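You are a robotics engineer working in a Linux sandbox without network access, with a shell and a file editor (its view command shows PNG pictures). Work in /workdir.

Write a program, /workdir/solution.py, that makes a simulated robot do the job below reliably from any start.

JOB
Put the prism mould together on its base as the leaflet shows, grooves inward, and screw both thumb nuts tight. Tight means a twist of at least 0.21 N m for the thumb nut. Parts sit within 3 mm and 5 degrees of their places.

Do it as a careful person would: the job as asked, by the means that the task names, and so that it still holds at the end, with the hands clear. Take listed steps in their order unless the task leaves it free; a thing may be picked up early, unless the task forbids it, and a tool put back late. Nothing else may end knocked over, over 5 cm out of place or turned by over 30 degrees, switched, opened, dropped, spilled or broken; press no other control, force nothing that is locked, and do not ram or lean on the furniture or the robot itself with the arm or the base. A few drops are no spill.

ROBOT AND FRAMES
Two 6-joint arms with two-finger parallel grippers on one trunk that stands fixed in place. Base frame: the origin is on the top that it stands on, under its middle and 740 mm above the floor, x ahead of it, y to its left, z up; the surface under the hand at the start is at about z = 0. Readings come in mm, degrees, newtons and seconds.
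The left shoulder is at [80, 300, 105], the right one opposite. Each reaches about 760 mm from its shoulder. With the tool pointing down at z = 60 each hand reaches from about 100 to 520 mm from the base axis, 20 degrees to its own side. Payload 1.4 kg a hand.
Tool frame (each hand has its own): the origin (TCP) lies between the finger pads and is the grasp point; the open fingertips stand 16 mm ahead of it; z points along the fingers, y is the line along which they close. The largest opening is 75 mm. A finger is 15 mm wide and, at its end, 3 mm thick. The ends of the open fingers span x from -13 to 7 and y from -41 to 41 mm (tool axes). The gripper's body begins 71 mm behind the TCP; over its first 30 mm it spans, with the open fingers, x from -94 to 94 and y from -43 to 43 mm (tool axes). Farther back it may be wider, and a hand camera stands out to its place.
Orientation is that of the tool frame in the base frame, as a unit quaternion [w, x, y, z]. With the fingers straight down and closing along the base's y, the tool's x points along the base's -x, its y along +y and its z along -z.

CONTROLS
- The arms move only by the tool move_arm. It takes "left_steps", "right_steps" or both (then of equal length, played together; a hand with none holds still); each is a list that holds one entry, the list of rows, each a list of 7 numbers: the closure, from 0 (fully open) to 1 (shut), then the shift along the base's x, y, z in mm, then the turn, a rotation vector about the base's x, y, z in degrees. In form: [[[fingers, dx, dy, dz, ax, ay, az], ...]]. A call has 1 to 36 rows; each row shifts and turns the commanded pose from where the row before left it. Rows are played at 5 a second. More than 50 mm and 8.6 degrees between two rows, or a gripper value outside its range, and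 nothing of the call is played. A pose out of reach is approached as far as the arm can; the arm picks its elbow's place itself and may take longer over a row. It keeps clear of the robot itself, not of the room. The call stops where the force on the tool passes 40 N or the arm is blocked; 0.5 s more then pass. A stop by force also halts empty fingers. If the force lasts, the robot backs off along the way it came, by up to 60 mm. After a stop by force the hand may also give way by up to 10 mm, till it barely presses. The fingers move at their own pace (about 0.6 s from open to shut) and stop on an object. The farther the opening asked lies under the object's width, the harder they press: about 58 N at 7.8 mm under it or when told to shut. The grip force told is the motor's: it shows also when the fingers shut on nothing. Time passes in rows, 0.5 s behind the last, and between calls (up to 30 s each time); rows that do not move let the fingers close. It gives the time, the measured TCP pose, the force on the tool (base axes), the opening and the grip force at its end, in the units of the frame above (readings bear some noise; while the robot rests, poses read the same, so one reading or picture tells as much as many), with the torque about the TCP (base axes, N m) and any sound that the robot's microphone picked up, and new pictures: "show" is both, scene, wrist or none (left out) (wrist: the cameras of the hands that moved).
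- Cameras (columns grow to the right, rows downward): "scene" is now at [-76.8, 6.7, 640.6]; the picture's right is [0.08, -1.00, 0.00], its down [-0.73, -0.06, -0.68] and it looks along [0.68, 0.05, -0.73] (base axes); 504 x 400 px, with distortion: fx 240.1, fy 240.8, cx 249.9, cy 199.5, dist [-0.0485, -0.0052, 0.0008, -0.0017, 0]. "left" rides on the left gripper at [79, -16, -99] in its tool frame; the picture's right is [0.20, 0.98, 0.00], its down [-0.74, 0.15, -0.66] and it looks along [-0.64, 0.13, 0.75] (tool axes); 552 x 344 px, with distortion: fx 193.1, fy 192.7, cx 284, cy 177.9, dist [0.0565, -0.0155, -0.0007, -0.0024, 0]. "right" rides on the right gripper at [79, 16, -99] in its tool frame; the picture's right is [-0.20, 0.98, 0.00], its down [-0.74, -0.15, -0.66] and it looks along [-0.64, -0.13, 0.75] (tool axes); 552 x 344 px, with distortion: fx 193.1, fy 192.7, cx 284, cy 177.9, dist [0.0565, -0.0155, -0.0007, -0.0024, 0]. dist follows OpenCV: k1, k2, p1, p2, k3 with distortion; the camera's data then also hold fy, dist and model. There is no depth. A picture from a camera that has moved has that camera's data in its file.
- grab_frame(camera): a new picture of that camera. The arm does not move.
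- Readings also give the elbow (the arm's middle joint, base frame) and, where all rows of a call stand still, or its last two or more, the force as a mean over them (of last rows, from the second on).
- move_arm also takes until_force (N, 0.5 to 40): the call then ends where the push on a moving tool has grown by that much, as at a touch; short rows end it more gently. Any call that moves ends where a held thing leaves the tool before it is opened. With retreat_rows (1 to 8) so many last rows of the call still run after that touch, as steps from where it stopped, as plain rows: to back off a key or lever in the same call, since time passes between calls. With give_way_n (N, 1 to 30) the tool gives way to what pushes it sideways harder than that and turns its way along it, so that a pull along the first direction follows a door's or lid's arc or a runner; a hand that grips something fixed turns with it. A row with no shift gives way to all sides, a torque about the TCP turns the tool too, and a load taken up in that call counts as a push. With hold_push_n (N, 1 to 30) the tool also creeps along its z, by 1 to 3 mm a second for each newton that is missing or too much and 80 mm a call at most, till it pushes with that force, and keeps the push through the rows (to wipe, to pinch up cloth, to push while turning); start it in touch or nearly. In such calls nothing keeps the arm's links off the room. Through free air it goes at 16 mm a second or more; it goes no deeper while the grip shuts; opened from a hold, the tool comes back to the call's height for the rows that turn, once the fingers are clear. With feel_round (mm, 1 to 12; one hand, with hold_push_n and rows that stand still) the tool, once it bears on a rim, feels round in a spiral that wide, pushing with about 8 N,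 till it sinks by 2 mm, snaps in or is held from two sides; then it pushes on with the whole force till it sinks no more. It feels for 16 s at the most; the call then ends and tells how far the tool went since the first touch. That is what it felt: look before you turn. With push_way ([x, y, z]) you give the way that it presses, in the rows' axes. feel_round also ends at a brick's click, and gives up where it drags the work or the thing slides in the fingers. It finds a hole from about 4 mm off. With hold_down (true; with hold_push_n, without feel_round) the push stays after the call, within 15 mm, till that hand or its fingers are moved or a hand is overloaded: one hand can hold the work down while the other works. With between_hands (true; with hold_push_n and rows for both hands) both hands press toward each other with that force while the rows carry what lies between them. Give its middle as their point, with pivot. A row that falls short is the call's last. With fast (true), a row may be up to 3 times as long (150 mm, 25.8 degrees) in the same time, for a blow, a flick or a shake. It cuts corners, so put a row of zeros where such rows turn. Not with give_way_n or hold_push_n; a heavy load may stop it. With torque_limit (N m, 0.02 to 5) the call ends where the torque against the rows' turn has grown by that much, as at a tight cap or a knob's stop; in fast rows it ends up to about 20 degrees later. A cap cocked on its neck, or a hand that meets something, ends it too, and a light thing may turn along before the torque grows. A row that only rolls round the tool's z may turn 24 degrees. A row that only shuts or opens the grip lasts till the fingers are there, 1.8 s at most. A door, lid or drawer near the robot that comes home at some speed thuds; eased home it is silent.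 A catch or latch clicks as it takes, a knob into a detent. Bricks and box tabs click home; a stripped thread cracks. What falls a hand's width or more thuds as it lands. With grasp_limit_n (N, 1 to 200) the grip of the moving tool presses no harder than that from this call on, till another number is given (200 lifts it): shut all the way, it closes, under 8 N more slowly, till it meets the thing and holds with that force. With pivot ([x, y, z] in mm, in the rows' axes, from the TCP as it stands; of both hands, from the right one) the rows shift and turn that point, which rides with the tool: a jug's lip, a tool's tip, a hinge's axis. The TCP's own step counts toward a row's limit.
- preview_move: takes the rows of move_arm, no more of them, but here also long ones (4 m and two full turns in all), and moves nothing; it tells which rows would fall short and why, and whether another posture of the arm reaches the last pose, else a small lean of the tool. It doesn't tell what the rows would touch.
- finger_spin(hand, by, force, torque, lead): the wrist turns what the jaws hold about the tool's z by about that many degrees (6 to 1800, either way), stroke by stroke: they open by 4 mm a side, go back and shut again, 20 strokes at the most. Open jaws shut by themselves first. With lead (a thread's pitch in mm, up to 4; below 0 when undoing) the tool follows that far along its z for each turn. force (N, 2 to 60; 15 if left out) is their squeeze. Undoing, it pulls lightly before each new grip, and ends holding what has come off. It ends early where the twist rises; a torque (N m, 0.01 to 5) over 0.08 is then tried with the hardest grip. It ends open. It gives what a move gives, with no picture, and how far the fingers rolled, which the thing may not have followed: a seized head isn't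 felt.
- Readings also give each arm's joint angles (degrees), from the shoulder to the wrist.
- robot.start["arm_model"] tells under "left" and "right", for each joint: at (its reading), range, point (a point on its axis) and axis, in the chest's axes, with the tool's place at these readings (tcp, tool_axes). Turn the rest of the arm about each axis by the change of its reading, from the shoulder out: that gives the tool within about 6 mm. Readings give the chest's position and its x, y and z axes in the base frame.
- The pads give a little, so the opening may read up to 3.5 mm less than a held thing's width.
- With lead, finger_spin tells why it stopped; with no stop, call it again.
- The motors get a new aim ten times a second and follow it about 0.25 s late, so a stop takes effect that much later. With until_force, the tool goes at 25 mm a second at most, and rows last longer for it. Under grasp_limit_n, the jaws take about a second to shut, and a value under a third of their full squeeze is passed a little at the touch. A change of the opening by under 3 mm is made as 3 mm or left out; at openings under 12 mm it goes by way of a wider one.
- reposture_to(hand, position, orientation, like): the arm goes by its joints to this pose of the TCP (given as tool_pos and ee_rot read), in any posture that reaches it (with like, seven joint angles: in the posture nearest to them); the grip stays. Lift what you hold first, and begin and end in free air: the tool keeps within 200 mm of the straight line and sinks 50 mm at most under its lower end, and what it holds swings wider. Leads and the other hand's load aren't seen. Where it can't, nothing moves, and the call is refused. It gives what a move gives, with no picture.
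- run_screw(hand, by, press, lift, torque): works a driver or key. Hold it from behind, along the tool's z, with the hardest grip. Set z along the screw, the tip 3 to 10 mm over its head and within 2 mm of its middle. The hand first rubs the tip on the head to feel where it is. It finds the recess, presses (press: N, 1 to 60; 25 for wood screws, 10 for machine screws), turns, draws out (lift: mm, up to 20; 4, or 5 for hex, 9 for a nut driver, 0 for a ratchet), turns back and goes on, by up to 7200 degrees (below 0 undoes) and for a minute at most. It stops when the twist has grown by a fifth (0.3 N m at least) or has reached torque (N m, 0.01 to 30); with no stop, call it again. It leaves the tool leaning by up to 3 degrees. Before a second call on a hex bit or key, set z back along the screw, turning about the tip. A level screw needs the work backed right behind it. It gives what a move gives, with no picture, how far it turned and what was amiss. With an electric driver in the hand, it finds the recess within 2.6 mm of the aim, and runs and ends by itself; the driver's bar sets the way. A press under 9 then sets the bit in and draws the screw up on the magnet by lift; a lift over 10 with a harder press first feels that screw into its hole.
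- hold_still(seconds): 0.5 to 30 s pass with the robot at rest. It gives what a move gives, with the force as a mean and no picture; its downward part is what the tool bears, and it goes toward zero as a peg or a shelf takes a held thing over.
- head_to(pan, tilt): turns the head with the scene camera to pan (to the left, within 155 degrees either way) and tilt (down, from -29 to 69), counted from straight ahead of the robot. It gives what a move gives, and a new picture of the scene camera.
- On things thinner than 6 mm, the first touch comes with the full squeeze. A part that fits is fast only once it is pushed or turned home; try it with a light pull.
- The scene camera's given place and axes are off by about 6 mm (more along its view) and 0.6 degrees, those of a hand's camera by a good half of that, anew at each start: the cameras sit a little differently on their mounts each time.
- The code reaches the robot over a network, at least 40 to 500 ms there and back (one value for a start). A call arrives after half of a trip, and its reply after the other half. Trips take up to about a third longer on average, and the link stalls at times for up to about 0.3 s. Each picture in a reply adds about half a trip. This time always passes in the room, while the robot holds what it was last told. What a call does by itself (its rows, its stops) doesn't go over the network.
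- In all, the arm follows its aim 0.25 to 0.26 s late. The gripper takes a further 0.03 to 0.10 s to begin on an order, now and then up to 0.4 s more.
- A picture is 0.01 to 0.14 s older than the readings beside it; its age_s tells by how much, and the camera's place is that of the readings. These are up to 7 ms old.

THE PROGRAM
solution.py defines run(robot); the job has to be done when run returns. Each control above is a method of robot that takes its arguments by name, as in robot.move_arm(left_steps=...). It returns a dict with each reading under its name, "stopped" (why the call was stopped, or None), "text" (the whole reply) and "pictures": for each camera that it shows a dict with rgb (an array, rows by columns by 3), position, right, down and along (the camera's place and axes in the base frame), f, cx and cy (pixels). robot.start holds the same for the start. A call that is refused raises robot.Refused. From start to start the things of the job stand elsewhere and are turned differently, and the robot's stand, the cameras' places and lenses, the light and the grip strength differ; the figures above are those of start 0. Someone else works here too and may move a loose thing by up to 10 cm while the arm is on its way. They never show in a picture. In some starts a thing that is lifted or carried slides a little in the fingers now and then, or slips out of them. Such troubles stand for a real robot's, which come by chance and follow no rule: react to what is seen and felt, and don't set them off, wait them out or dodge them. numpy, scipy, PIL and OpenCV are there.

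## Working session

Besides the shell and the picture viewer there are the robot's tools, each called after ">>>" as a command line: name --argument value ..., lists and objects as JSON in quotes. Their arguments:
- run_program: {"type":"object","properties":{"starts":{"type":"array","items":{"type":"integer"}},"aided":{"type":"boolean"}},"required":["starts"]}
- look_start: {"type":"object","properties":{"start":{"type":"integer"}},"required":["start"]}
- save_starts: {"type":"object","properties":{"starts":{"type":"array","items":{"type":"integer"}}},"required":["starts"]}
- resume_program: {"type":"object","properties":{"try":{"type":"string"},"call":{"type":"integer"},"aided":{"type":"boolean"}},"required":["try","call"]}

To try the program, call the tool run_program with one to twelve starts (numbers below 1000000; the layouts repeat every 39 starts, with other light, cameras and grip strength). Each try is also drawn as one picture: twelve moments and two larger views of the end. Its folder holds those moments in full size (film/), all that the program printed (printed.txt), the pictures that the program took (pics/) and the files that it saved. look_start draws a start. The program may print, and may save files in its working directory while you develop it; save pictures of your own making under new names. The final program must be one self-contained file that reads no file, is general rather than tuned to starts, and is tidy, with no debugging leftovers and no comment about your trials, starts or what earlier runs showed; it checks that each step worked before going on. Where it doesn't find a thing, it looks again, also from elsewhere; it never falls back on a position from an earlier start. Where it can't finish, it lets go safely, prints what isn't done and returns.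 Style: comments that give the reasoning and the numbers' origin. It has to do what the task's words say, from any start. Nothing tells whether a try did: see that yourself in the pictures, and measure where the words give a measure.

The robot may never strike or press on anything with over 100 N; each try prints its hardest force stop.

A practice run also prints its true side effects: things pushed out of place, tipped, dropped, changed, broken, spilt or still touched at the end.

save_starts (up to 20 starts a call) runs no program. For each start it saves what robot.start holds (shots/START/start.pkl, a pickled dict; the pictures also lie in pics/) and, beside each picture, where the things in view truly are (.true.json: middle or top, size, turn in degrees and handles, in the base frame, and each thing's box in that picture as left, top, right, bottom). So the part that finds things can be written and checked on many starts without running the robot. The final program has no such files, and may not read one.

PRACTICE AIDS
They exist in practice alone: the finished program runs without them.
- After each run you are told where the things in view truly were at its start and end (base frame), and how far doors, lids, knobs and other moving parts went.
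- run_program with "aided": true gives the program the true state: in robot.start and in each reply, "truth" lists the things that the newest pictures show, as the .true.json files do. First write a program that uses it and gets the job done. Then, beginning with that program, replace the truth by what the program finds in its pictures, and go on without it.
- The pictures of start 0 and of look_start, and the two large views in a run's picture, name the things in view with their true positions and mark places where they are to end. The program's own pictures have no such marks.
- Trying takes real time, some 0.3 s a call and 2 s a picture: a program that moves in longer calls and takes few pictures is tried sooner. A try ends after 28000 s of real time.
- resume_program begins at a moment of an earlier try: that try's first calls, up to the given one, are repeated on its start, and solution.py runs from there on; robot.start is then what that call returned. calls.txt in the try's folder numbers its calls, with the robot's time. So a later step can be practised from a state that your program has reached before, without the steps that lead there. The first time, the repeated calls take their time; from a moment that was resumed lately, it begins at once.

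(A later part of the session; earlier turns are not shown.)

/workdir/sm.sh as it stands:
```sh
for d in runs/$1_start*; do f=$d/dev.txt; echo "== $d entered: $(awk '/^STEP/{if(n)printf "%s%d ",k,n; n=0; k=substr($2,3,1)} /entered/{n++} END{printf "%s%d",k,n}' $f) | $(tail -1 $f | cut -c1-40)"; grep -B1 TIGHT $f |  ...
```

>>> run_program --starts '[97,64,65,66,67,68,69,70,71,72,73,74]' --aided true

```text
start 97: the program ran to its end; ended at 1694 s after 772 calls; force stops 0; side effects: none; picture: runs/031_start97/film.png
truly, at the start (base frame, mm): prism mould base middle [324.0, 52.0, 51.0], turned -90.0 degrees; mould wall middle [290.0, 326.0, 24.0], turned -90.0 degrees; mould wall middle [340.0, 334.0, 24.0], turned -90.0 degrees; mould wall middle [390.0, 326.0, 24.0], turned -90.0 degrees; mould wall middle [448.0, 301.0, 24.0], turned -86.0 degrees; grooved end plate middle [240.0, 330.0, 24.0], turned 0.0 degrees; grooved end plate middle [238.0, -280.0, 24.0], turned 0.0 degrees; filling hopper middle [398.0, -280.0, 18.0], turned -90.0 degrees; spacer collar middle [283.0, -180.0, 16.0], turned -90.0 degrees; spacer collar middle [283.0, -245.0, 16.0], turned -90.0 degrees; thumb nut middle [283.0, -380.0, 12.0], turned -90.0 degrees; wall tray middle [345.0, 330.0, 6.0], turned -90.0 degrees; hopper tray middle [345.0, -280.0, 6.0], turned -90.0 degrees; prism mould leaflet middle [603.0, 81.0, 133.0], turned -91.0 degrees
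truly, at the end (base frame, mm): prism mould base middle [324.0, 52.0, 51.0], turned -90.0 degrees; mould wall middle [298.0, 53.0, 30.0], turned 89.0 degrees; mould wall middle [249.0, 53.0, 30.0], turned 90.0 degrees; mould wall middle [348.0, 52.0, 30.0], turned 90.0 degrees; mould wall middle [399.0, 52.0, 30.0], turned -90.0 degrees; grooved end plate middle [324.0, 138.0, 30.0], turned 90.0 degrees; grooved end plate middle [323.0, -34.0, 30.0], turned -90.0 degrees; filling hopper middle [323.0, 53.0, 64.0], turned -91.0 degrees; spacer collar middle [322.0, -66.0, 70.0], turned -80.0 degrees; spacer collar middle [324.0, 170.0, 70.0], turned -55.0 degrees; thumb nut middle [325.0, 170.0, 90.0], turned 99.0 degrees; thumb nut middle [323.0, -66.0, 90.0], turned 82.0 degrees; wall tray middle [345.0, 330.0, 6.0], turned -90.0 degrees; hopper tray middle [345.0, -280.0, 6.0], turned -90.0 degrees; chest of test sheets this monday drawer middle [375.0, -766.0, 24.0], slid to 0.0 (shut 0.0, open 260.0); delivery note middle [440.0, -765.0, 122.0], its own corners [[327.0, -704.0, 122.0], [345.0, -851.0, 122.0], [553.0, -826.0, 122.0], [535.0, -679.0, 122.0]], 100% lying open
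truly, parts that move: chest of test sheets this monday drawer slides from 0 (shut) to 260 (open) mm: 0 at the start, 0 to 0 on the way, 0 at the end; chest of test sheets this tuesday drawer slides from 0 (shut) to 260 (open) mm: 0 at the start, 0 to 0 on the way, 0 at the end
c25 Trouble: stopped in row 6 (left hand): the held thing left the tool; the commanded pose is now the measured one
c124 Trouble: stopped in row 9 (left hand): the held thing left the tool; the commanded pose is now the measured one
c378 Trouble: the nut is not where it was expected
c469 Trouble: a pose is out of reach

start 64: the program ran to its end; ended at 1725 s after 751 calls; force stops 0; side effects: none; picture: runs/031_start64/film.png
truly, at the start (base frame, mm): prism mould base middle [288.0, 78.0, 51.0], turned -88.0 degrees; mould wall middle [240.0, 376.0, 24.0], turned -90.0 degrees; mould wall middle [290.0, 384.0, 24.0], turned -90.0 degrees; mould wall middle [340.0, 376.0, 24.0], turned -90.0 degrees; mould wall middle [390.0, 384.0, 24.0], turned -90.0 degrees; grooved end plate middle [190.0, 380.0, 24.0], turned 0.0 degrees; grooved end plate middle [188.0, -230.0, 24.0], turned 0.0 degrees; filling hopper middle [348.0, -230.0, 18.0], turned -90.0 degrees; spacer collar middle [233.0, -157.0, 16.0], turned 93.0 degrees; spacer collar middle [233.0, -195.0, 16.0], turned -90.0 degrees; thumb nut middle [233.0, -265.0, 12.0], turned -90.0 degrees; thumb nut middle [233.0, -330.0, 12.0], turned -90.0 degrees; hopper tray middle [295.0, -230.0, 6.0], turned -90.0 degrees; wall tray middle [295.0, 380.0, 6.0], turned -90.0 degrees; prism mould leaflet middle [555.0, 90.0, 133.0], turned -90.0 degrees; platform scale tare button middle [790.0, -343.0, -5.0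], slid to -0.0 (shut 0.0, open 2.0)
truly, at the end (base frame, mm): prism mould base middle [288.0, 78.0, 51.0], turned -88.0 degrees; mould wall middle [263.0, 77.0, 30.0], turned 92.0 degrees; mould wall middle [313.0, 79.0, 30.0], turned 92.0 degrees; mould wall middle [363.0, 81.0, 30.0], turned 93.0 degrees; mould wall middle [213.0, 76.0, 30.0], turned 92.0 degrees; grooved end plate middle [284.0, 164.0, 30.0], turned 92.0 degrees; grooved end plate middle [291.0, -8.0, 30.0], turned -88.0 degrees; filling hopper middle [288.0, 77.0, 64.0], turned -88.0 degrees; spacer collar middle [292.0, -41.0, 70.0], turned -174.0 degrees; spacer collar middle [283.0, 196.0, 70.0], turned 4.0 degrees; thumb nut middle [292.0, -40.0, 90.0], turned 29.0 degrees; thumb nut middle [283.0, 195.0, 90.0], turned 2.0 degrees; wall tray middle [295.0, 380.0, 6.0], turned -90.0 degrees; hopper tray middle [295.0, -230.0, 6.0], turned -90.0 degrees; chest of test sheets this monday drawer middle [325.0, -716.0, 24.0], slid to 0.0 (shut 0.0, open 260.0); delivery note middle [390.0, -715.0, 122.0], its own corners [[277.0, -654.0, 122.0], [295.0, -801.0, 122.0], [503.0, -776.0, 122.0], [485.0, -629.0, 122.0]], 100% lying open
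truly, parts that move: platform scale tare button slides from 0 (shut) to 2 (open) mm: -0 at the start, -0 to -0 on the way, -0 at the end; chest of test sheets this monday drawer slides from 0 (shut) to 260 (open) mm: 0 at the start, 0 to 0 on the way, 0 at the end; chest of test sheets this tuesday drawer slides from 0 (shut) to 260 (open) mm: 0 at the start, 0 to 0 on the way, 0 at the end

start 65: the program ran to its end; ended at 2116 s after 905 calls; force stops 0; side effects: none; picture: runs/031_start65/film.png
truly, at the start (base frame, mm): prism mould base middle [271.0, 80.0, 51.0], turned -95.0 degrees; mould wall middle [240.0, 376.0, 24.0], turned -90.0 degrees; mould wall middle [290.0, 384.0, 24.0], turned -90.0 degrees; mould wall middle [340.0, 376.0, 24.0], turned -90.0 degrees; mould wall middle [389.0, 413.0, 24.0], turned -106.0 degrees; grooved end plate middle [190.0, 380.0, 24.0], turned 0.0 degrees; grooved end plate middle [188.0, -230.0, 24.0], turned 0.0 degrees; filling hopper middle [348.0, -230.0, 18.0], turned -90.0 degrees; spacer collar middle [233.0, -130.0, 16.0], turned -90.0 degrees; spacer collar middle [233.0, -195.0, 16.0], turned -90.0 degrees; thumb nut middle [233.0, -265.0, 12.0], turned -90.0 degrees; thumb nut middle [233.0, -330.0, 12.0], turned -90.0 degrees; hopper tray middle [295.0, -230.0, 6.0], turned -90.0 degrees; wall tray middle [295.0, 380.0, 6.0], turned -90.0 degrees; prism mould leaflet middle [555.0, 90.0, 133.0], turned -90.0 degrees; platform scale tare button middle [790.0, -343.0, -5.0], slid to -0.0 (shut 0.0, open 2.0)
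truly, at the end (base frame, mm): prism mould base middle [271.0, 80.0, 51.0], turned -95.0 degrees; mould wall middle [296.0, 78.0, 30.0], turned 86.0 degrees; mould wall middle [246.0, 82.0, 30.0], turned 86.0 degrees; mould wall middle [346.0, 74.0, 30.0], turned -94.0 degrees; mould wall middle [196.0, 86.0, 30.0], turned 86.0 degrees; grooved end plate middle [278.0, 165.0, 30.0], turned 85.0 degrees; grooved end plate middle [264.0, -6.0, 30.0], turned -95.0 degrees; filling hopper middle [271.0, 80.0, 64.0], turned -95.0 degrees; spacer collar middle [261.0, -38.0, 70.0], turned -25.0 degrees; spacer collar middle [280.0, 198.0, 70.0], turned -102.0 degrees; thumb nut middle [262.0, -38.0, 90.0], turned -110.0 degrees; thumb nut middle [281.0, 197.0, 90.0], turned 51.0 degrees; wall tray middle [295.0, 380.0, 6.0], turned -90.0 degrees; hopper tray middle [294.0, -230.0, 6.0], turned -90.0 degrees; chest of test sheets this monday drawer middle [325.0, -716.0, 24.0], slid to 0.0 (shut 0.0, open 260.0); chest of test sheets this tuesday drawer middle [325.0, -716.0, -101.0], slid to 0.0 (shut 0.0, open 260.0)
truly, parts that move: platform scale tare button slides from 0 (shut) to 2 (open) mm: -0 at the start, -0 to -0 on the way, -0 at the end; chest of test sheets this tuesday drawer slides from 0 (shut) to 260 (open) mm: 0 at the start, 0 to 0 on the way, 0 at the end; chest of test sheets this monday drawer slides from 0 (shut) to 260 (open) mm: 0 at the start, 0 to 0 on the way, 0 at the end
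c212 Trouble: stopped in row 6 (left hand): the held thing left the tool; the commanded pose is now the measured one
c235 Trouble: stopped in row 6 (left hand): the held thing left the tool; the commanded pose is now the measured one
c328 Trouble: the hopper does not go down to its seat
c584 Trouble: the hand does not get round the nut
c608 Trouble: the hand does not get round the nut
c622 Trouble: the nut is not where it was expected
c645 Trouble: the hand does not get round the nut

start 66: the program ran to its end; ended at 1819 s after 817 calls; force stops 0; side effects: none; picture: runs/031_start66/film.png
truly, at the start (base frame, mm): prism mould base middle [344.0, 29.0, 51.0], turned -94.0 degrees; mould wall middle [290.0, 326.0, 24.0], turned -90.0 degrees; mould wall middle [340.0, 334.0, 24.0], turned -90.0 degrees; mould wall middle [390.0, 326.0, 24.0], turned -90.0 degrees; mould wall middle [440.0, 334.0, 24.0], turned -90.0 degrees; grooved end plate middle [240.0, 330.0, 24.0], turned 0.0 degrees; grooved end plate middle [238.0, -280.0, 24.0], turned 0.0 degrees; filling hopper middle [398.0, -280.0, 18.0], turned -90.0 degrees; spacer collar middle [283.0, -180.0, 16.0], turned -90.0 degrees; spacer collar middle [283.0, -245.0, 16.0], turned -90.0 degrees; thumb nut middle [283.0, -315.0, 12.0], turned -90.0 degrees; thumb nut middle [283.0, -380.0, 12.0], turned -90.0 degrees; wall tray middle [345.0, 330.0, 6.0], turned -90.0 degrees; hopper tray middle [345.0, -280.0, 6.0], turned -90.0 degrees; prism mould leaflet middle [601.0, 21.0, 133.0], turned -89.0 degrees
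truly, at the end (base frame, mm): prism mould base middle [344.0, 29.0, 51.0], turned -94.0 degrees; mould wall middle [318.0, 32.0, 30.0], turned 86.0 degrees; mould wall middle [369.0, 28.0, 30.0], turned 86.0 degrees; mould wall middle [419.0, 25.0, 30.0], turned 86.0 degrees; mould wall middle [269.0, 35.0, 30.0], turned 86.0 degrees; grooved end plate middle [349.0, 115.0, 30.0], turned 86.0 degrees; grooved end plate middle [338.0, -57.0, 30.0], turned -94.0 degrees; filling hopper middle [344.0, 30.0, 64.0], turned -94.0 degrees; spacer collar middle [335.0, -88.0, 70.0], turned -5.0 degrees; spacer collar middle [351.0, 147.0, 70.0], turned 34.0 degrees; thumb nut middle [336.0, -88.0, 90.0], turned 25.0 degrees; thumb nut middle [351.0, 147.0, 90.0], turned 10.0 degrees; wall tray middle [345.0, 330.0, 6.0], turned -90.0 degrees; hopper tray middle [345.0, -280.0, 6.0], turned -90.0 degrees; chest of test sheets this monday drawer middle [375.0, -766.0, 24.0], slid to 0.0 (shut 0.0, open 260.0); delivery note middle [440.0, -765.0, 122.0], its own corners [[327.0, -704.0, 122.0], [345.0, -851.0, 122.0], [553.0, -826.0, 122.0], [535.0, -679.0, 122.0]], 100% lying open
truly, parts that move: chest of test sheets this monday drawer slides from 0 (shut) to 260 (open) mm: 0 at the start, 0 to 0 on the way, 0 at the end; chest of test sheets this tuesday drawer slides from 0 (shut) to 260 (open) mm: 0 at the start, 0 to 0 on the way, 0 at the end

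start 67: the program ran to its end; ended at 1573 s after 782 calls; force stops 0; side effects: none; picture: runs/031_start67/film.png
truly, at the start (base frame, mm): prism mould base middle [322.0, 34.0, 51.0], turned -94.0 degrees; mould wall middle [290.0, 326.0, 24.0], turned -90.0 degrees; mould wall middle [347.0, 356.0, 24.0], turned 92.0 degrees; mould wall middle [390.0, 326.0, 24.0], turned -90.0 degrees; mould wall middle [440.0, 334.0, 24.0], turned -90.0 degrees; grooved end plate middle [240.0, 330.0, 24.0], turned 0.0 degrees; grooved end plate middle [238.0, -280.0, 24.0], turned 0.0 degrees; filling hopper middle [398.0, -280.0, 18.0], turned -90.0 degrees; spacer collar middle [270.0, -195.0, 16.0], turned -92.0 degrees; spacer collar middle [283.0, -245.0, 16.0], turned -90.0 degrees; thumb nut middle [283.0, -315.0, 12.0], turned -90.0 degrees; thumb nut middle [283.0, -380.0, 12.0], turned -90.0 degrees; wall tray middle [345.0, 330.0, 6.0], turned -90.0 degrees; hopper tray middle [345.0, -280.0, 6.0], turned -90.0 degrees; prism mould leaflet middle [605.0, 40.0, 133.0], turned -90.0 degrees
truly, at the end (base frame, mm): prism mould base middle [322.0, 34.0, 51.0], turned -94.0 degrees; mould wall middle [347.0, 33.0, 30.0], turned 86.0 degrees; mould wall middle [297.0, 36.0, 30.0], turned -94.0 degrees; mould wall middle [397.0, 29.0, 30.0], turned 86.0 degrees; mould wall middle [247.0, 40.0, 30.0], turned 86.0 degrees; grooved end plate middle [328.0, 120.0, 30.0], turned 86.0 degrees; grooved end plate middle [316.0, -52.0, 30.0], turned -94.0 degrees; filling hopper middle [322.0, 35.0, 64.0], turned -94.0 degrees; spacer collar middle [313.0, -83.0, 70.0], turned -35.0 degrees; spacer collar middle [330.0, 151.0, 70.0], turned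 72.0 degrees; thumb nut middle [314.0, -84.0, 90.0], turned 5.0 degrees; thumb nut middle [330.0, 152.0, 90.0], turned -74.0 degrees; wall tray middle [345.0, 330.0, 6.0], turned -90.0 degrees; hopper tray middle [345.0, -280.0, 6.0], turned -90.0 degrees; chest of test sheets this monday drawer middle [375.0, -766.0, 24.0], slid to 0.0 (shut 0.0, open 260.0); delivery note middle [440.0, -765.0, 122.0], its own corners [[327.0, -704.0, 122.0], [345.0, -851.0, 122.0], [553.0, -826.0, 122.0], [535.0, -679.0, 122.0]], 100% lying open
truly, parts that move: chest of test sheets this monday drawer slides from 0 (shut) to 260 (open) mm: 0 at the start, 0 to 0 on the way, 0 at the end; chest of test sheets this tuesday drawer slides from 0 (shut) to 260 (open) mm: 0 at the start, 0 to 0 on the way, 0 at the end

start 68: the program ran to its end; ended at 1780 s after 834 calls; force stops 0; side effects: none; picture: runs/031_start68/film.png
truly, at the start (base frame, mm): prism mould base middle [327.0, 52.0, 51.0], turned -94.0 degrees; mould wall middle [290.0, 326.0, 24.0], turned -90.0 degrees; mould wall middle [340.0, 334.0, 24.0], turned -90.0 degrees; mould wall middle [390.0, 326.0, 24.0], turned -90.0 degrees; mould wall middle [440.0, 334.0, 24.0], turned -90.0 degrees; grooved end plate middle [240.0, 330.0, 24.0], turned 0.0 degrees; grooved end plate middle [238.0, -280.0, 24.0], turned 0.0 degrees; filling hopper middle [398.0, -280.0, 18.0], turned -90.0 degrees; spacer collar middle [283.0, -180.0, 16.0], turned -90.0 degrees; spacer collar middle [283.0, -245.0, 16.0], turned -90.0 degrees; thumb nut middle [283.0, -315.0, 12.0], turned -90.0 degrees; thumb nut middle [283.0, -380.0, 12.0], turned -90.0 degrees; wall tray middle [345.0, 330.0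, 6.0], turned -90.0 degrees; hopper tray middle [345.0, -280.0, 6.0], turned -90.0 degrees; prism mould leaflet middle [602.0, 51.0, 133.0], turned -91.0 degrees
truly, at the end (base frame, mm): prism mould base middle [327.0, 52.0, 51.0], turned -94.0 degrees; mould wall middle [352.0, 51.0, 30.0], turned 86.0 degrees; mould wall middle [302.0, 55.0, 30.0], turned 86.0 degrees; mould wall middle [402.0, 48.0, 30.0], turned 86.0 degrees; mould wall middle [252.0, 57.0, 30.0], turned 86.0 degrees; grooved end plate middle [333.0, 138.0, 30.0], turned 86.0 degrees; grooved end plate middle [321.0, -34.0, 30.0], turned -94.0 degrees; filling hopper middle [328.0, 52.0, 64.0], turned -94.0 degrees; spacer collar middle [319.0, -66.0, 70.0], turned -40.0 degrees; spacer collar middle [334.0, 170.0, 70.0], turned 13.0 degrees; thumb nut middle [320.0, -66.0, 90.0], turned -6.0 degrees; thumb nut middle [335.0, 170.0, 90.0], turned 7.0 degrees; wall tray middle [345.0, 330.0, 6.0], turned -90.0 degrees; hopper tray middle [345.0, -280.0, 6.0], turned -90.0 degrees; delivery note middle [440.0, -765.0, 122.0], its own corners [[327.0, -704.0, 122.0], [345.0, -851.0, 122.0], [553.0, -826.0, 122.0], [535.0, -679.0, 122.0]], 100% lying open
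truly, parts that move: chest of test sheets this monday drawer slides from 0 (shut) to 260 (open) mm: 0 at the start, 0 to 0 on the way, 0 at the end; chest of test sheets this tuesday drawer slides from 0 (shut) to 260 (open) mm: 0 at the start, 0 to 0 on the way, 0 at the end
c88 Trouble: the plate does not go in

start 69: the program ran to its end; ended at 1639 s after 716 calls; force stops 0; side effects: none; picture: runs/031_start69/film.png
truly, at the start (base frame, mm): prism mould base middle [277.0, 91.0, 51.0], turned -99.0 degrees; mould wall middle [240.0, 376.0, 24.0], turned -90.0 degrees; mould wall middle [290.0, 384.0, 24.0], turned -90.0 degrees; mould wall middle [340.0, 376.0, 24.0], turned -90.0 degrees; mould wall middle [390.0, 384.0, 24.0], turned -90.0 degrees; grooved end plate middle [190.0, 380.0, 24.0], turned 0.0 degrees; grooved end plate middle [188.0, -230.0, 24.0], turned 0.0 degrees; filling hopper middle [348.0, -230.0, 18.0], turned -90.0 degrees; spacer collar middle [233.0, -149.0, 16.0], turned 66.0 degrees; spacer collar middle [233.0, -195.0, 16.0], turned -90.0 degrees; thumb nut middle [233.0, -265.0, 12.0], turned -90.0 degrees; thumb nut middle [233.0, -330.0, 12.0], turned -90.0 degrees; hopper tray middle [295.0, -230.0, 6.0], turned -90.0 degrees; wall tray middle [295.0, 380.0, 6.0], turned -90.0 degrees; prism mould leaflet middle [548.0, 73.0, 133.0], turned -90.0 degrees; platform scale tare button middle [790.0, -343.0, -5.0], slid to -0.0 (shut 0.0, open 2.0)
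truly, at the end (base frame, mm): prism mould base middle [277.0, 91.0, 51.0], turned -99.0 degrees; mould wall middle [302.0, 87.0, 30.0], turned 82.0 degrees; mould wall middle [253.0, 95.0, 30.0], turned 82.0 degrees; mould wall middle [351.0, 80.0, 30.0], turned 82.0 degrees; mould wall middle [203.0, 102.0, 30.0], turned 82.0 degrees; grooved end plate middle [290.0, 176.0, 30.0], turned 81.0 degrees; grooved end plate middle [265.0, 5.0, 30.0], turned -99.0 degrees; filling hopper middle [277.0, 91.0, 64.0], turned -99.0 degrees; spacer collar middle [259.0, -26.0, 70.0], turned 99.0 degrees; spacer collar middle [295.0, 207.0, 70.0], turned 20.0 degrees; thumb nut middle [260.0, -26.0, 90.0], turned 10.0 degrees; thumb nut middle [295.0, 207.0, 90.0], turned 49.0 degrees; wall tray middle [295.0, 380.0, 6.0], turned -90.0 degrees; hopper tray middle [295.0, -230.0, 6.0], turned -90.0 degrees; chest of test sheets this monday drawer middle [325.0, -716.0, 24.0], slid to 0.0 (shut 0.0, open 260.0); delivery note middle [390.0, -715.0, 122.0], its own corners [[277.0, -654.0, 122.0], [295.0, -801.0, 122.0], [503.0, -776.0, 122.0], [485.0, -629.0, 122.0]], 100% lying open
truly, parts that move: platform scale tare button slides from 0 (shut) to 2 (open) mm: -0 at the start, -0 to -0 on the way, -0 at the end; chest of test sheets this monday drawer slides from 0 (shut) to 260 (open) mm: 0 at the start, 0 to 0 on the way, 0 at the end; chest of test sheets this tuesday drawer slides from 0 (shut) to 260 (open) mm: 0 at the start, 0 to 0 on the way, 0 at the end
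c263 Trouble: the collar is not where it was expected

start 70: the program ran to its end; ended at 1757 s after 749 calls; force stops 0; side effects: none; picture: runs/031_start70/film.png
truly, at the start (base frame, mm): prism mould base middle [319.0, 51.0, 51.0], turned -93.0 degrees; mould wall middle [290.0, 326.0, 24.0], turned -90.0 degrees; mould wall middle [340.0, 334.0, 24.0], turned -90.0 degrees; mould wall middle [390.0, 326.0, 24.0], turned -90.0 degrees; mould wall middle [440.0, 334.0, 24.0], turned -90.0 degrees; grooved end plate middle [240.0, 330.0, 24.0], turned 0.0 degrees; grooved end plate middle [238.0, -280.0, 24.0], turned 0.0 degrees; filling hopper middle [398.0, -280.0, 18.0], turned -90.0 degrees; spacer collar middle [283.0, -180.0, 16.0], turned -90.0 degrees; spacer collar middle [283.0, -245.0, 16.0], turned -90.0 degrees; thumb nut middle [283.0, -315.0, 12.0], turned -90.0 degrees; thumb nut middle [283.0, -380.0, 12.0], turned -90.0 degrees; wall tray middle [345.0, 330.0, 6.0], turned -90.0 degrees; hopper tray middle [345.0, -280.0, 6.0], turned -90.0 degrees; prism mould leaflet middle [599.0, 9.0, 133.0], turned -90.0 degrees
truly, at the end (base frame, mm): prism mould base middle [320.0, 51.0, 51.0], turned -93.0 degrees; mould wall middle [345.0, 51.0, 30.0], turned 87.0 degrees; mould wall middle [294.0, 54.0, 30.0], turned 87.0 degrees; mould wall middle [395.0, 48.0, 30.0], turned 87.0 degrees; mould wall middle [245.0, 56.0, 30.0], turned 87.0 degrees; grooved end plate middle [324.0, 138.0, 30.0], turned 87.0 degrees; grooved end plate middle [315.0, -34.0, 30.0], turned -93.0 degrees; filling hopper middle [320.0, 52.0, 64.0], turned 87.0 degrees; spacer collar middle [312.0, -67.0, 70.0], turned -145.0 degrees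; spacer collar middle [325.0, 169.0, 70.0], turned 15.0 degrees; thumb nut middle [313.0, -66.0, 90.0], turned 38.0 degrees; thumb nut middle [326.0, 169.0, 90.0], turned -7.0 degrees; wall tray middle [345.0, 330.0, 6.0], turned -90.0 degrees; hopper tray middle [345.0, -280.0, 6.0], turned -90.0 degrees; chest of test sheets this monday drawer middle [375.0, -766.0, 24.0], slid to 0.0 (shut 0.0, open 260.0); delivery note middle [440.0, -765.0, 122.0], its own corners [[327.0, -704.0, 122.0], [345.0, -851.0, 122.0], [553.0, -826.0, 122.0], [535.0, -679.0, 122.0]], 100% lying open
truly, parts that move: chest of test sheets this monday drawer slides from 0 (shut) to 260 (open) mm: 0 at the start, 0 to 0 on the way, 0 at the end; platform scale tare button slides from 0 (shut) to 2 (open) mm: -0 at the start, -0 to -0 on the way, -0 at the end; chest of test sheets this tuesday drawer slides from 0 (shut) to 260 (open) mm: 0 at the start, 0 to 0 on the way, 0 at the end

start 71: the program ran to its end; ended at 1583 s after 716 calls; force stops 0; side effects: none; picture: runs/031_start71/film.png
truly, at the start (base frame, mm): prism mould base middle [307.0, 48.0, 51.0], turned -84.0 degrees; mould wall middle [290.0, 326.0, 24.0], turned -90.0 degrees; mould wall middle [340.0, 334.0, 24.0], turned -90.0 degrees; mould wall middle [390.0, 326.0, 24.0], turned -90.0 degrees; mould wall middle [440.0, 334.0, 24.0], turned -90.0 degrees; grooved end plate middle [240.0, 330.0, 24.0], turned 0.0 degrees; grooved end plate middle [238.0, -280.0, 24.0], turned 0.0 degrees; filling hopper middle [398.0, -280.0, 18.0], turned -90.0 degrees; spacer collar middle [296.0, -194.0, 16.0], turned 146.0 degrees; spacer collar middle [283.0, -245.0, 16.0], turned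 -90.0 degrees; thumb nut middle [283.0, -315.0, 12.0], turned -90.0 degrees; thumb nut middle [283.0, -380.0, 12.0], turned -90.0 degrees; wall tray middle [345.0, 330.0, 6.0], turned -90.0 degrees; hopper tray middle [345.0, -280.0, 6.0], turned -90.0 degrees; prism mould leaflet middle [605.0, 40.0, 133.0], turned -90.0 degrees
truly, at the end (base frame, mm): prism mould base middle [307.0, 48.0, 51.0], turned -84.0 degrees; mould wall middle [331.0, 51.0, 30.0], turned 96.0 degrees; mould wall middle [282.0, 46.0, 30.0], turned 96.0 degrees; mould wall middle [382.0, 55.0, 30.0], turned 96.0 degrees; mould wall middle [232.0, 42.0, 30.0], turned 96.0 degrees; grooved end plate middle [298.0, 134.0, 30.0], turned 95.0 degrees; grooved end plate middle [315.0, -37.0, 30.0], turned -85.0 degrees; filling hopper middle [307.0, 48.0, 64.0], turned -85.0 degrees; spacer collar middle [317.0, -69.0, 70.0], turned -149.0 degrees; spacer collar middle [295.0, 166.0, 70.0], turned 34.0 degrees; thumb nut middle [318.0, -69.0, 90.0], turned -10.0 degrees; thumb nut middle [295.0, 166.0, 90.0], turned 7.0 degrees; wall tray middle [345.0, 330.0, 6.0], turned -90.0 degrees; hopper tray middle [345.0, -280.0, 6.0], turned -90.0 degrees; delivery note middle [440.0, -765.0, 122.0], its own corners [[327.0, -704.0, 122.0], [345.0, -851.0, 122.0], [553.0, -826.0, 122.0], [535.0, -679.0, 122.0]], 100% lying open; chest of test sheets this tuesday drawer middle [375.0, -766.0, -101.0], slid to 0.0 (shut 0.0, open 260.0)
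truly, parts that move: chest of test sheets this monday drawer slides from 0 (shut) to 260 (open) mm: 0 at the start, 0 to 0 on the way, 0 at the end; platform scale tare button slides from 0 (shut) to 2 (open) mm: -0 at the start, -0 to -0 on the way, -0 at the end; chest of test sheets this tuesday drawer slides from 0 (shut) to 260 (open) mm: 0 at the start, 0 to 0 on the way, 0 at the end

start 72: the program ran to its end; ended at 1968 s after 801 calls; force stops 0; side effects: none; picture: runs/031_start72/film.png
truly, at the start (base frame, mm): prism mould base middle [338.0, 49.0, 51.0], turned -85.0 degrees; mould wall middle [290.0, 326.0, 24.0], turned -90.0 degrees; mould wall middle [340.0, 334.0, 24.0], turned -90.0 degrees; mould wall middle [390.0, 326.0, 24.0], turned -90.0 degrees; mould wall middle [440.0, 334.0, 24.0], turned -90.0 degrees; grooved end plate middle [240.0, 330.0, 24.0], turned 0.0 degrees; grooved end plate middle [238.0, -280.0, 24.0], turned 0.0 degrees; filling hopper middle [398.0, -280.0, 18.0], turned -90.0 degrees; spacer collar middle [293.0, -176.0, 16.0], turned -139.0 degrees; spacer collar middle [283.0, -245.0, 16.0], turned -90.0 degrees; thumb nut middle [283.0, -315.0, 12.0], turned -90.0 degrees; thumb nut middle [283.0, -380.0, 12.0], turned -90.0 degrees; wall tray middle [345.0, 330.0, 6.0], turned -90.0 degrees; hopper tray middle [345.0, -280.0, 6.0], turned -90.0 degrees; prism mould leaflet middle [605.0, 40.0, 133.0], turned -90.0 degrees
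truly, at the end (base frame, mm): prism mould base middle [338.0, 49.0, 51.0], turned -85.0 degrees; mould wall middle [313.0, 47.0, 30.0], turned 96.0 degrees; mould wall middle [363.0, 52.0, 30.0], turned 96.0 degrees; mould wall middle [412.0, 56.0, 30.0], turned 96.0 degrees; mould wall middle [263.0, 43.0, 30.0], turned 95.0 degrees; grooved end plate middle [329.0, 135.0, 30.0], turned 95.0 degrees; grooved end plate middle [346.0, -36.0, 30.0], turned -85.0 degrees; filling hopper middle [337.0, 49.0, 64.0], turned -85.0 degrees; spacer collar middle [348.0, -69.0, 70.0], turned -14.0 degrees; spacer collar middle [326.0, 166.0, 70.0], turned 23.0 degrees; thumb nut middle [349.0, -68.0, 90.0], turned 63.0 degrees; thumb nut middle [327.0, 167.0, 90.0], turned -28.0 degrees; wall tray middle [345.0, 330.0, 6.0], turned -90.0 degrees; hopper tray middle [345.0, -280.0, 6.0], turned -90.0 degrees; chest of test sheets this monday drawer middle [375.0, -766.0, 24.0], slid to 0.0 (shut 0.0, open 260.0); delivery note middle [440.0, -765.0, 122.0], its own corners [[327.0, -704.0, 122.0], [345.0, -851.0, 122.0], [553.0, -826.0, 122.0], [535.0, -679.0, 122.0]], 100% lying open
truly, parts that move: chest of test sheets this monday drawer slides from 0 (shut) to 260 (open) mm: 0 at the start, 0 to 0 on the way, 0 at the end; platform scale tare button slides from 0 (shut) to 2 (open) mm: -0 at the start, -0 to -0 on the way, -0 at the end; chest of test sheets this tuesday drawer slides from 0 (shut) to 260 (open) mm: 0 at the start, 0 to 0 on the way, 0 at the end
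c48 Trouble: the plate does not sit in its place

start 73: the program ran to its end; ended at 1614 s after 672 calls; force stops 0; side effects: none; picture: runs/031_start73/film.png
truly, at the start (base frame, mm): prism mould base middle [325.0, 49.0, 51.0], turned -89.0 degrees; mould wall middle [290.0, 326.0, 24.0], turned -90.0 degrees; mould wall middle [340.0, 334.0, 24.0], turned -90.0 degrees; mould wall middle [390.0, 326.0, 24.0], turned -90.0 degrees; mould wall middle [440.0, 334.0, 24.0], turned -90.0 degrees; grooved end plate middle [240.0, 330.0, 24.0], turned 0.0 degrees; grooved end plate middle [238.0, -280.0, 24.0], turned 0.0 degrees; filling hopper middle [398.0, -280.0, 18.0], turned -90.0 degrees; spacer collar middle [288.0, -165.0, 16.0], turned 160.0 degrees; spacer collar middle [283.0, -245.0, 16.0], turned -90.0 degrees; thumb nut middle [283.0, -315.0, 12.0], turned -90.0 degrees; thumb nut middle [283.0, -380.0, 12.0], turned -90.0 degrees; wall tray middle [345.0, 330.0, 6.0], turned -90.0 degrees; hopper tray middle [345.0, -280.0, 6.0], turned -90.0 degrees; prism mould leaflet middle [600.0, 32.0, 133.0], turned -89.0 degrees
truly, at the end (base frame, mm): prism mould base middle [325.0, 49.0, 51.0], turned -89.0 degrees; mould wall middle [349.0, 50.0, 30.0], turned 91.0 degrees; mould wall middle [299.0, 49.0, 30.0], turned 91.0 degrees; mould wall middle [399.0, 50.0, 30.0], turned 91.0 degrees; mould wall middle [249.0, 48.0, 30.0], turned 91.0 degrees; grooved end plate middle [323.0, 135.0, 30.0], turned 91.0 degrees; grooved end plate middle [326.0, -37.0, 30.0], turned -89.0 degrees; filling hopper middle [324.0, 49.0, 64.0], turned -89.0 degrees; spacer collar middle [326.0, -69.0, 70.0], turned 60.0 degrees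; spacer collar middle [322.0, 167.0, 70.0], turned 4.0 degrees; thumb nut middle [327.0, -69.0, 90.0], turned -164.0 degrees; thumb nut middle [322.0, 167.0, 90.0], turned 20.0 degrees; wall tray middle [345.0, 330.0, 6.0], turned -90.0 degrees; hopper tray middle [345.0, -280.0, 6.0], turned -90.0 degrees; chest of test sheets this monday drawer middle [375.0, -766.0, 24.0], slid to 0.0 (shut 0.0, open 260.0); delivery note middle [440.0, -765.0, 122.0], its own corners [[327.0, -704.0, 122.0], [345.0, -851.0, 122.0], [553.0, -826.0, 122.0], [535.0, -679.0, 122.0]], 100% lying open
truly, parts that move: chest of test sheets this monday drawer slides from 0 (shut) to 260 (open) mm: 0 at the start, 0 to 0 on the way, 0 at the end; chest of test sheets this tuesday drawer slides from 0 (shut) to 260 (open) mm: 0 at the start, 0 to 0 on the way, 0 at the end
c399 Trouble: the nut is not where it was expected

start 74: the program ran to its end; ended at 1572 s after 687 calls; force stops 0; side effects: none; picture: runs/031_start74/film.png
truly, at the start (base frame, mm): prism mould base middle [303.0, 55.0, 51.0], turned -91.0 degrees; mould wall middle [290.0, 326.0, 24.0], turned -90.0 degrees; mould wall middle [340.0, 334.0, 24.0], turned -90.0 degrees; mould wall middle [390.0, 326.0, 24.0], turned -90.0 degrees; mould wall middle [445.0, 359.0, 24.0], turned 72.0 degrees; grooved end plate middle [240.0, 330.0, 24.0], turned 0.0 degrees; grooved end plate middle [238.0, -280.0, 24.0], turned 0.0 degrees; filling hopper middle [398.0, -280.0, 18.0], turned -90.0 degrees; spacer collar middle [278.0, -205.0, 16.0], turned 30.0 degrees; spacer collar middle [283.0, -245.0, 16.0], turned -90.0 degrees; thumb nut middle [283.0, -315.0, 12.0], turned -90.0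 degrees; thumb nut middle [283.0, -380.0, 12.0], turned -90.0 degrees; wall tray middle [345.0, 330.0, 6.0], turned -90.0 degrees; hopper tray middle [345.0, -280.0, 6.0], turned -90.0 degrees; prism mould leaflet middle [605.0, 40.0, 133.0], turned -90.0 degrees
truly, at the end (base frame, mm): prism mould base middle [303.0, 55.0, 51.0], turned -91.0 degrees; mould wall middle [327.0, 54.0, 30.0], turned 89.0 degrees; mould wall middle [277.0, 56.0, 30.0], turned 89.0 degrees; mould wall middle [378.0, 54.0, 30.0], turned 89.0 degrees; mould wall middle [228.0, 57.0, 30.0], turned -91.0 degrees; grooved end plate middle [305.0, 141.0, 30.0], turned 89.0 degrees; grooved end plate middle [301.0, -32.0, 30.0], turned -91.0 degrees; filling hopper middle [303.0, 54.0, 64.0], turned -92.0 degrees; spacer collar middle [300.0, -64.0, 70.0], turned -63.0 degrees; spacer collar middle [305.0, 173.0, 70.0], turned 36.0 degrees; thumb nut middle [300.0, -63.0, 90.0], turned 24.0 degrees; thumb nut middle [306.0, 173.0, 90.0], turned 22.0 degrees; wall tray middle [345.0, 330.0, 6.0], turned -90.0 degrees; hopper tray middle [345.0, -280.0, 6.0], turned -90.0 degrees; chest of test sheets this monday drawer middle [375.0, -766.0, 24.0], slid to 0.0 (shut 0.0, open 260.0); chest of test sheets this tuesday drawer middle [375.0, -766.0, -101.0], slid to 0.0 (shut 0.0, open 260.0)
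truly, parts that move: chest of test sheets this tuesday drawer slides from 0 (shut) to 260 (open) mm: 0 at the start, 0 to 0 on the way, 0 at the end; platform scale tare button slides from 0 (shut) to 2 (open) mm: -0 at the start, -0 to -0 on the way, -0 at the end; chest of test sheets this monday drawer slides from 0 (shut) to 260 (open) mm: 0 at the start, 0 to 0 on the way, 0 at the end
```

```bash
cd /workdir; sh sm.sh 031 | cut -c1-150
```

```text
== runs/031_start64 entered: p1 p1 w1 w1 w1 w1 h1 c1 c1 n1 n2 | real s 4236.573794841766 cpu 203.1935175
left 217:0.23  left 29:0.5  right 224:0.15  right 33:0.59  left 28:0.49  
136:      jolt wall [-0.33 -0.   -0.11  0.01  1.    0.01] 26.9 34.7
153:      jolt wall [-1.75  0.01  0.63  0.05 -0.43  0.01] 17.1 28.2
191:      jolt wall [-0.   -0.7   0.09  0.    0.    0.51] 58.0 64.3
308:      jolt collar [ 0.41 -0.03  0.8  -0.03 -2.08  0.  ] 12.5 17.0
== runs/031_start65 entered: p1 p2 w1 w1 w1 w1 h1 h1 c1 c1 n1 n1 | real s 4551.389546394348 cpu 321.5959471
left 107:0.47  right 133:0.45  left 24:0.5  
110:      jolt wall [-1.3   0.03 -2.02  0.25 -1.64 -0.03] 30.3 36.2
114:      jolt wall [ 0.2  -0.01  0.63 -0.08  1.53 -0.08] 47.3 54.2
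218:Trouble: stopped in row 6 (left hand): the held thing left the tool; the commanded pose is now the measure
242:Trouble: stopped in row 6 (left hand): the held thing left the tool; the commanded pose is now the measure
319:      jolt hopper [ 0.48 -0.02 -0.15  0.09  1.48 -0.01] -7.9 303.2
322:      jolt hopper [ 0.54 -0.02 -0.08  0.03  1.69  0.  ] -21.2 300.4
325:      jolt hopper [ 0.44  0.01 -0.06 -0.    1.45 -0.03] -14.0 291.7
328:      jolt hopper [ 0.58 -0.02 -0.15 -0.    1.81 -0.02] -30.4 294.9
330:Trouble: the hopper does not go down to its seat
429:      jolt collar [ 2.89 -0.18  2.48 -0.07 -0.75  0.01] 7.5 16.0
544:Trouble: the hand does not get round the nut
561:Trouble: the hand does not get round the nut
574:Trouble: the nut is not where it was expected
591:Trouble: the hand does not get round the nut
603:      jolt nut [ 0.8  -1.66 -0.17 -0.   -0.   -0.31] 19.7 31.1
609:      jolt nut [-6.38 -0.01  1.45 -0.13 -0.11 -0.04] -2.7 18.2
618:      jolt nut [-2.01  0.18  0.   -0.   -0.   -0.74] 28.2 33.3
== runs/031_start66 entered: p1 p1 w1 w1 w1 w1 h1 c1 c2 n1 n1 | real s 4462.426054239273 cpu 189.9021950
left 218:0.0  left 174:0.47  right 186:0.58  left 13:0.57  
471:      jolt base [ 0.19 -0.21 -0.   -0.    0.   -0.08] 292.9 527.7
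== runs/031_start67 entered: p1 p1 w1 w1 w1 w1 h1 c1 c1 n1 n1 | real s 4075.6469869613647 cpu 180.601968
left 221:0.02  left 92:0.45  right 222:0.16  right 77:0.52  left 7:0.46  
94:      jolt wall [-0.01  1.25 -0.01  0.    0.   -0.14] 64.7 76.8
100:      jolt wall [-0.47  0.03 -1.61 -0.01 -0.65 -0.  ] 41.5 47.1
199:      jolt wall [ 0.67  1.64 -0.03  0.    0.    0.11] 65.2 71.4
201:      jolt wall [-0.17  0.38 -0.01  0.    0.   -0.2 ] 54.0 61.5
== runs/031_start68 entered: p5 p1 p1 w1 w1 w1 w2 h1 c1 c1 n1 n1 | real s 4127.0974242687225 cpu 220.839235
left 212:0.28  left 12:0.46  right 193:0.48  left 16:0.46  
29:      jolt plate [-3.21 -0.02  4.23 -0.24 -6.07 -0.12] 8.0 39.8
95:Trouble: the plate does not go in
129:      jolt plate [-0.64  0.08  0.95 -0.1  -0.36 -0.03] 47.7 56.8
246:      jolt wall [-0.2  -0.01 -0.36 -0.01  0.98 -0.01] 25.5 30.5
317:      jolt wall [ 3.85 -0.    1.22  0.05  5.47 -0.1 ] 27.8 35.8
== runs/031_start69 entered: p1 p1 w1 w1 w1 w1 h1 c1 c1 n1 n1 | real s 3986.4302480220795 cpu 200.425404
left 188:0.46  right 171:0.46  left 29:0.47  
151:      jolt wall [-3.74  0.06 -2.54  0.33 -4.82  0.28] 28.3 35.3
155:      jolt wall [ 2.27 -0.02  2.55 -0.08  3.99 -0.18] 39.8 46.6
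203:      jolt wall [-0.08  0.38 -0.02 -0.    0.   -0.19] 73.3 80.3
210:      jolt wall [-0.22  0.01 -0.84  0.07  0.61  0.02] 44.5 50.8
268:      jolt collar [ -2.11 -16.08   0.02   0.    -0.     0.15] -14.2 -6.2
270:Trouble: the collar is not where it was expected
== runs/031_start70 entered: p1 p1 w1 w1 w1 w1 h1 c1 c1 n1 n1 | real s 4202.5573444366455 cpu 191.617238
left 201:0.52  right 220:0.18  right 10:0.67  left 1:0.58  
193:      jolt wall [-0.12 -0.02  0.65 -0.02  1.17 -0.01] 33.2 39.6
206:      jolt wall [ 0.01  2.36 -0.03  0.    0.    0.22] 60.0 71.6
286:      jolt collar [ 0.04  0.05  2.62 -0.11 -0.72  0.  ] -6.1 9.3
347:      jolt nut [-1.86 -3.5  -0.01  0.   -0.   -0.19] 20.4 28.3
423:      jolt nut [-2.36 -2.52 -0.04 -0.   -0.   -0.7 ] 22.6 28.7
== runs/031_start71 entered: p1 p1 w1 w1 w1 w1 h1 c1 c1 n1 n1 | real s 3607.930606365204 cpu 185.4963378
left 226:0.02  left 57:0.48  right 134:0.47  left 15:0.48  
130:      jolt wall [ 0.33  0.76 -0.    0.    0.    0.12] 48.1 55.3
132:      jolt wall [-0.3  -7.88 -0.    0.    0.   -0.63] 26.3 46.7
138:      jolt wall [-8.35  0.01 -1.15  0.05 -1.89 -0.05] 25.7 32.5
150:      jolt wall [ 0.38  0.02  1.12 -0.1   1.7  -0.06] 35.3 40.6
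168:      jolt wall [-0.27 -0.09 -0.    0.    0.   -0.1 ] 53.4 59.8
405:      jolt nut [-0.54 -0.9  -0.02 -0.   -0.   -1.53] 34.1 38.5
== runs/031_start72 entered: p1 p1 w1 w1 w1 w1 h1 c1 c1 n1 n2 | real s 4905.323477506638 cpu 208.8812112
left 219:0.0  left 169:0.45  right 219:0.16  right 26:0.54  left 2:0.52  
50:      jolt plate [-2.87 -0.75  4.79  0.22  1.62  0.45] 53.2 59.7
53:Trouble: the plate does not sit in its place
203:      jolt wall [-2.05  0.02  0.04  0.14 -2.38  0.04] 9.6 17.5
218:      jolt wall [ 0.46 -0.    0.13 -0.04  1.65 -0.09] 40.7 46.9
243:      jolt wall [-2.02  0.02  0.63  0.07 -2.45 -0.03] 21.7 30.9
284:      jolt hopper [ 0.55  0.02  0.03 -0.11  1.71 -0.04] -25.1 276.1
287:      jolt hopper [ 0.66 -0.01  0.04 -0.02  2.07  0.02] -49.2 265.8
290:      jolt hopper [ 0.64 -0.   -0.03  0.    1.97 -0.  ] -51.5 262.1
455:      jolt base [ 0.49  1.03 -0.   -0.    0.    0.02] 369.6 570.7
== runs/031_start73 entered: p1 p1 w1 w1 w1 w1 h1 c1 c1 n1 n1 | real s 3875.417854309082 cpu 198.2319124
left 211:0.5  right 153:0.45  left 2:0.52  
163:      jolt wall [-0.08 -1.33  0.01  0.    0.   -0.3 ] 43.7 61.6
196:      jolt wall [-0.04  1.64 -0.02  0.    0.    0.15] 62.9 72.9
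198:      jolt wall [-0.18 -1.09 -0.01  0.    0.   -0.34] 44.3 69.6
384:Trouble: the nut is not where it was expected
== runs/031_start74 entered: p1 p1 w1 w1 w1 w1 h1 c1 c1 n1 n1 | real s 3884.567313671112 cpu 193.0915865
left 218:0.1  left 44:0.46  right 150:0.47  left 1:0.64  
198:      jolt hopper [ 3.03 -0.03  5.97  0.07  1.79  0.01] 57.4 271.9
== runs/031_start97 entered: p1 p1 w1 w1 w1 w1 h1 c1 c1 n1 n1 | real s 3827.362820625305 cpu 223.9712234
left 179:0.48  right 217:0.21  right 7:0.5  left 12:0.46  
29:Trouble: stopped in row 6 (left hand): the held thing left the tool; the commanded pose is now the measured
135:Trouble: stopped in row 9 (left hand): the held thing left the tool; the commanded pose is now the measure
153:      jolt wall [ -0.02 -10.08   0.    -0.     0.    -2.07] 45.5 70.7
159:      jolt wall [ 5.8   0.1  -6.3   0.53 -7.55  0.21] 26.4 35.6
387:Trouble: the nut is not where it was expected
468:Trouble: a pose is out of reach
```

```bash
cd /workdir; ctx(){ n=$(grep -n "Trouble" runs/031_start$1/dev.txt | sed -n $2p | cut -d: -f1); echo "=== $1 #$2"; sed -n $((n-$3)),$((n))p runs/031_start$1/dev.txt | cut -c1-190; }; ctx 97 3 9; ctx 97 4 12; ctx 65 3 14; ctx 65 4 16
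```

```text
=== 97 #3
  down [-0.36 -0.36] [-1.21 -0.28 -0.36  0.51  0.3  -0.3 ] [0.4, -1.4, 9.3]
    [96 c375 t803 l] [ 0.1 -0.   0.  -0.  -0.   0. ] | b181:0.78 p117:0.85 p13:0.38 w35:0.75 h192:0.79 c49:0.82
  placed [-0.49 -0.11  0.   -0.01 -0.01  0.02] 0.8156271423037792
   truth [('base', 324.0, 52.0, 0.0, 0.0), ('wall', 298.0, 53.0, 10.0, 89.0), ('wall', 249.0, 53.0, 10.0, 90.0), ('wall', 348.0, 52.0, 10.0, 90.0), ('wall', 399.0, 52.0, 10.0, -90.0), ('plat
CALL 375 t 803.2 step 9
STEP ('nut', -1)
choose left nut 0 1093.013462138525 95.0576871586695
choose right nut 0 0.03755479860265479 3.374560818832041
    [97 c378 t816 r] [-0. -0.  0. -0.  0. -0.] | n54:0.00 F104:0.90
Trouble: the nut is not where it was expected
=== 97 #4
   truth [('base', 324.0, 52.0, 0.0, 0.0), ('wall', 298.0, 53.0, 10.0, 89.0), ('wall', 249.0, 53.0, 10.0, 90.0), ('wall', 348.0, 52.0, 10.0, 90.0), ('wall', 399.0, 52.0, 10.0, -90.0), ('plat
CALL 463 t 1091.8 step 11
STEP ('nut', 1)
choose left nut 0 1093.0036523045421 1.0683316325447125
choose right nut 0 3.256981576341291 1093.0361760874355
choose left nut 4 488.5474921809739 3.7043628121817456
choose right nut 0 3.2569815763412566 0.036093103814582694
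   TEXT 465 move_arm ["right hand out of reach, approached as far as the arm can: row 14 (row 14: the arm would meet the robot's body; short by 4.0 mm and 0.0 degrees)"]
STOP right None [0.07, 0.12, 0.03] [-42.3, -29.4, 0.0, 138.9, 73.9, 87.9, 73.4]
    [120 c467 t1107 r] [ 0.2 -0.1  0.2 -0.  -0.1  0. ] | n54:0.82 F104:0.86
   TEXT 468 move_arm ["right hand out of reach, approached as far as the arm can: row 1 (row 1: the arm would meet the robot's body; short by 5.0 mm and 1.0 degrees)"]
STOP right None [0.08, 0.03, -0.04] [-42.4, -29.4, 0.0, 139.4, 73.3, 87.9, 73.1]
Trouble: a pose is out of reach
=== 65 #3
    [78 c316 t673 r] [ 0.2  0.2  0.3  0.1 -0.2  0.1] | b19:0.68 p85:0.74 p84:0.86 w44:0.84 w81:0.80 w91:0.83 w94:0.83 H548:0.86
  entered [-14.3 -14. ] [ 0.51  1.   37.85  0.09  0.14  0.  ] [1.6, 4.1, -3.2]
  down [25.45 32.03] [-1.3   0.99 28.74  1.43 -1.99  0.34] [-1.9, -3.2, 14.0]
      jolt hopper [ 0.48 -0.02 -0.15  0.09  1.48 -0.01] -7.9 303.2
    [79 c319 t680 r] [-0.2 -0.6 -0.5 -0.2  0.1 -0. ] | b20:0.66 p83:0.73 p91:0.83 w44:0.79 w81:0.67 w96:0.79 w95:0.74 H543:0.86
  down [24.18 31.14] [-1.85  0.17 27.66  1.61 -0.99  0.18] [-3.9, -2.6, 14.9]
      jolt hopper [ 0.54 -0.02 -0.08  0.03  1.69  0.  ] -21.2 300.4
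    [80 c322 t687 r] [ 0.1  0.  -0.   0.  -0.   0. ] | b15:0.67 p88:0.71 p83:0.82 w42:0.75 w72:0.72 w90:0.80 w87:0.79 H538:0.86
  down [24.6  30.44] [-1.14 -0.18 27.52  1.37 -0.59 -0.  ] [-2.6, -4.0, 14.6]
      jolt hopper [ 0.44  0.01 -0.06 -0.    1.45 -0.03] -14.0 291.7
    [81 c325 t693 r] [ 0.1 -0.4  0.  -0.1 -0.1 -0. ] | b15:0.76 p85:0.67 p85:0.83 w40:0.75 w70:0.69 w86:0.77 w83:0.75 H530:0.85
  down [23.97 31.69] [-1.61  0.61 27.83  1.79 -0.97  0.07] [-2.8, -4.8, 15.0]
      jolt hopper [ 0.58 -0.02 -0.15 -0.    1.81 -0.02] -30.4 294.9
    [82 c328 t700 r] [ 0.  -0.3  0.1 -0.1 -0.  -0. ] | b14:0.69 p90:0.74 p79:0.81 w39:0.78 w61:0.57 w80:0.77 w79:0.70 H529:0.86
Trouble: the hopper does not go down to its seat
=== 65 #4
    [140 c554 t1284 r] [ 0.2 -0.1  0.  -0.  -0.   0. ] | n57:0.90
    [141 c556 t1287 r] [ 0.3 -0.1  0.1 -0.  -0.1  0. ] | n63:0.90
  grasp miss [-0.11  2.48 -1.21  1.28  0.35 -0.19]
  closed 25.2 52.1
    [142 c563 t1297 r] [-0.1  0.  -0.   0.   0.   0. ] | N40:0.90
  held [ 0.7   0.06  1.02 -0.11  0.8   0.02] [-1.5, -1.5, 0.1]
  set down [0. 0. 0.]
    [143 c565 t1307 r] [ 0.7 -1.  -1.5 -0.6  0.1 -0. ] | b181:0.84 p52:0.75 p126:0.76 w35:0.81 w58:0.74 w81:0.78 h418:0.85 c36:0.89 N38:0.87
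  down [5.71 5.71] [ 5.26  2.03  5.71  0.65 -1.07 -0.17] [0.0, 0.7, 8.9]
  down [5.66 5.66] [ 5.07  1.9   5.66  0.67 -1.29 -0.81] [0.0, 0.1, 12.0]
choose left nut 0 22.073848357287478 0.3734411120706214
choose right nut 0 18.358053307819073 1093.040135189455
    [144 c576 t1336 l] [ 0.3  0.8 -3.3  0.4  0.  -0.2] | b107:0.66 p77:0.38 w41:0.85 w75:0.76 h220:0.68 c46:0.41 n11:0.74 n55:0.82 F103:0.86
    [145 c578 t1340 l] [ 0.2 -0.3 -0.6  0.1 -0.1 -0. ] | b99:0.61 p66:0.45 w42:0.78 w78:0.66 h156:0.67 c20:0.29 n60:0.83
    [146 c580 t1343 l] [ 1.  -0.7 -0.4  0.1 -0.2 -0. ] | b100:0.60 p66:0.40 w39:0.64 w77:0.69 h151:0.63 c19:0.36 n62:0.83
  grasp miss [ -1.11   2.59 -16.46   1.02   1.07   0.13]
Trouble: the hand does not get round the nut
```

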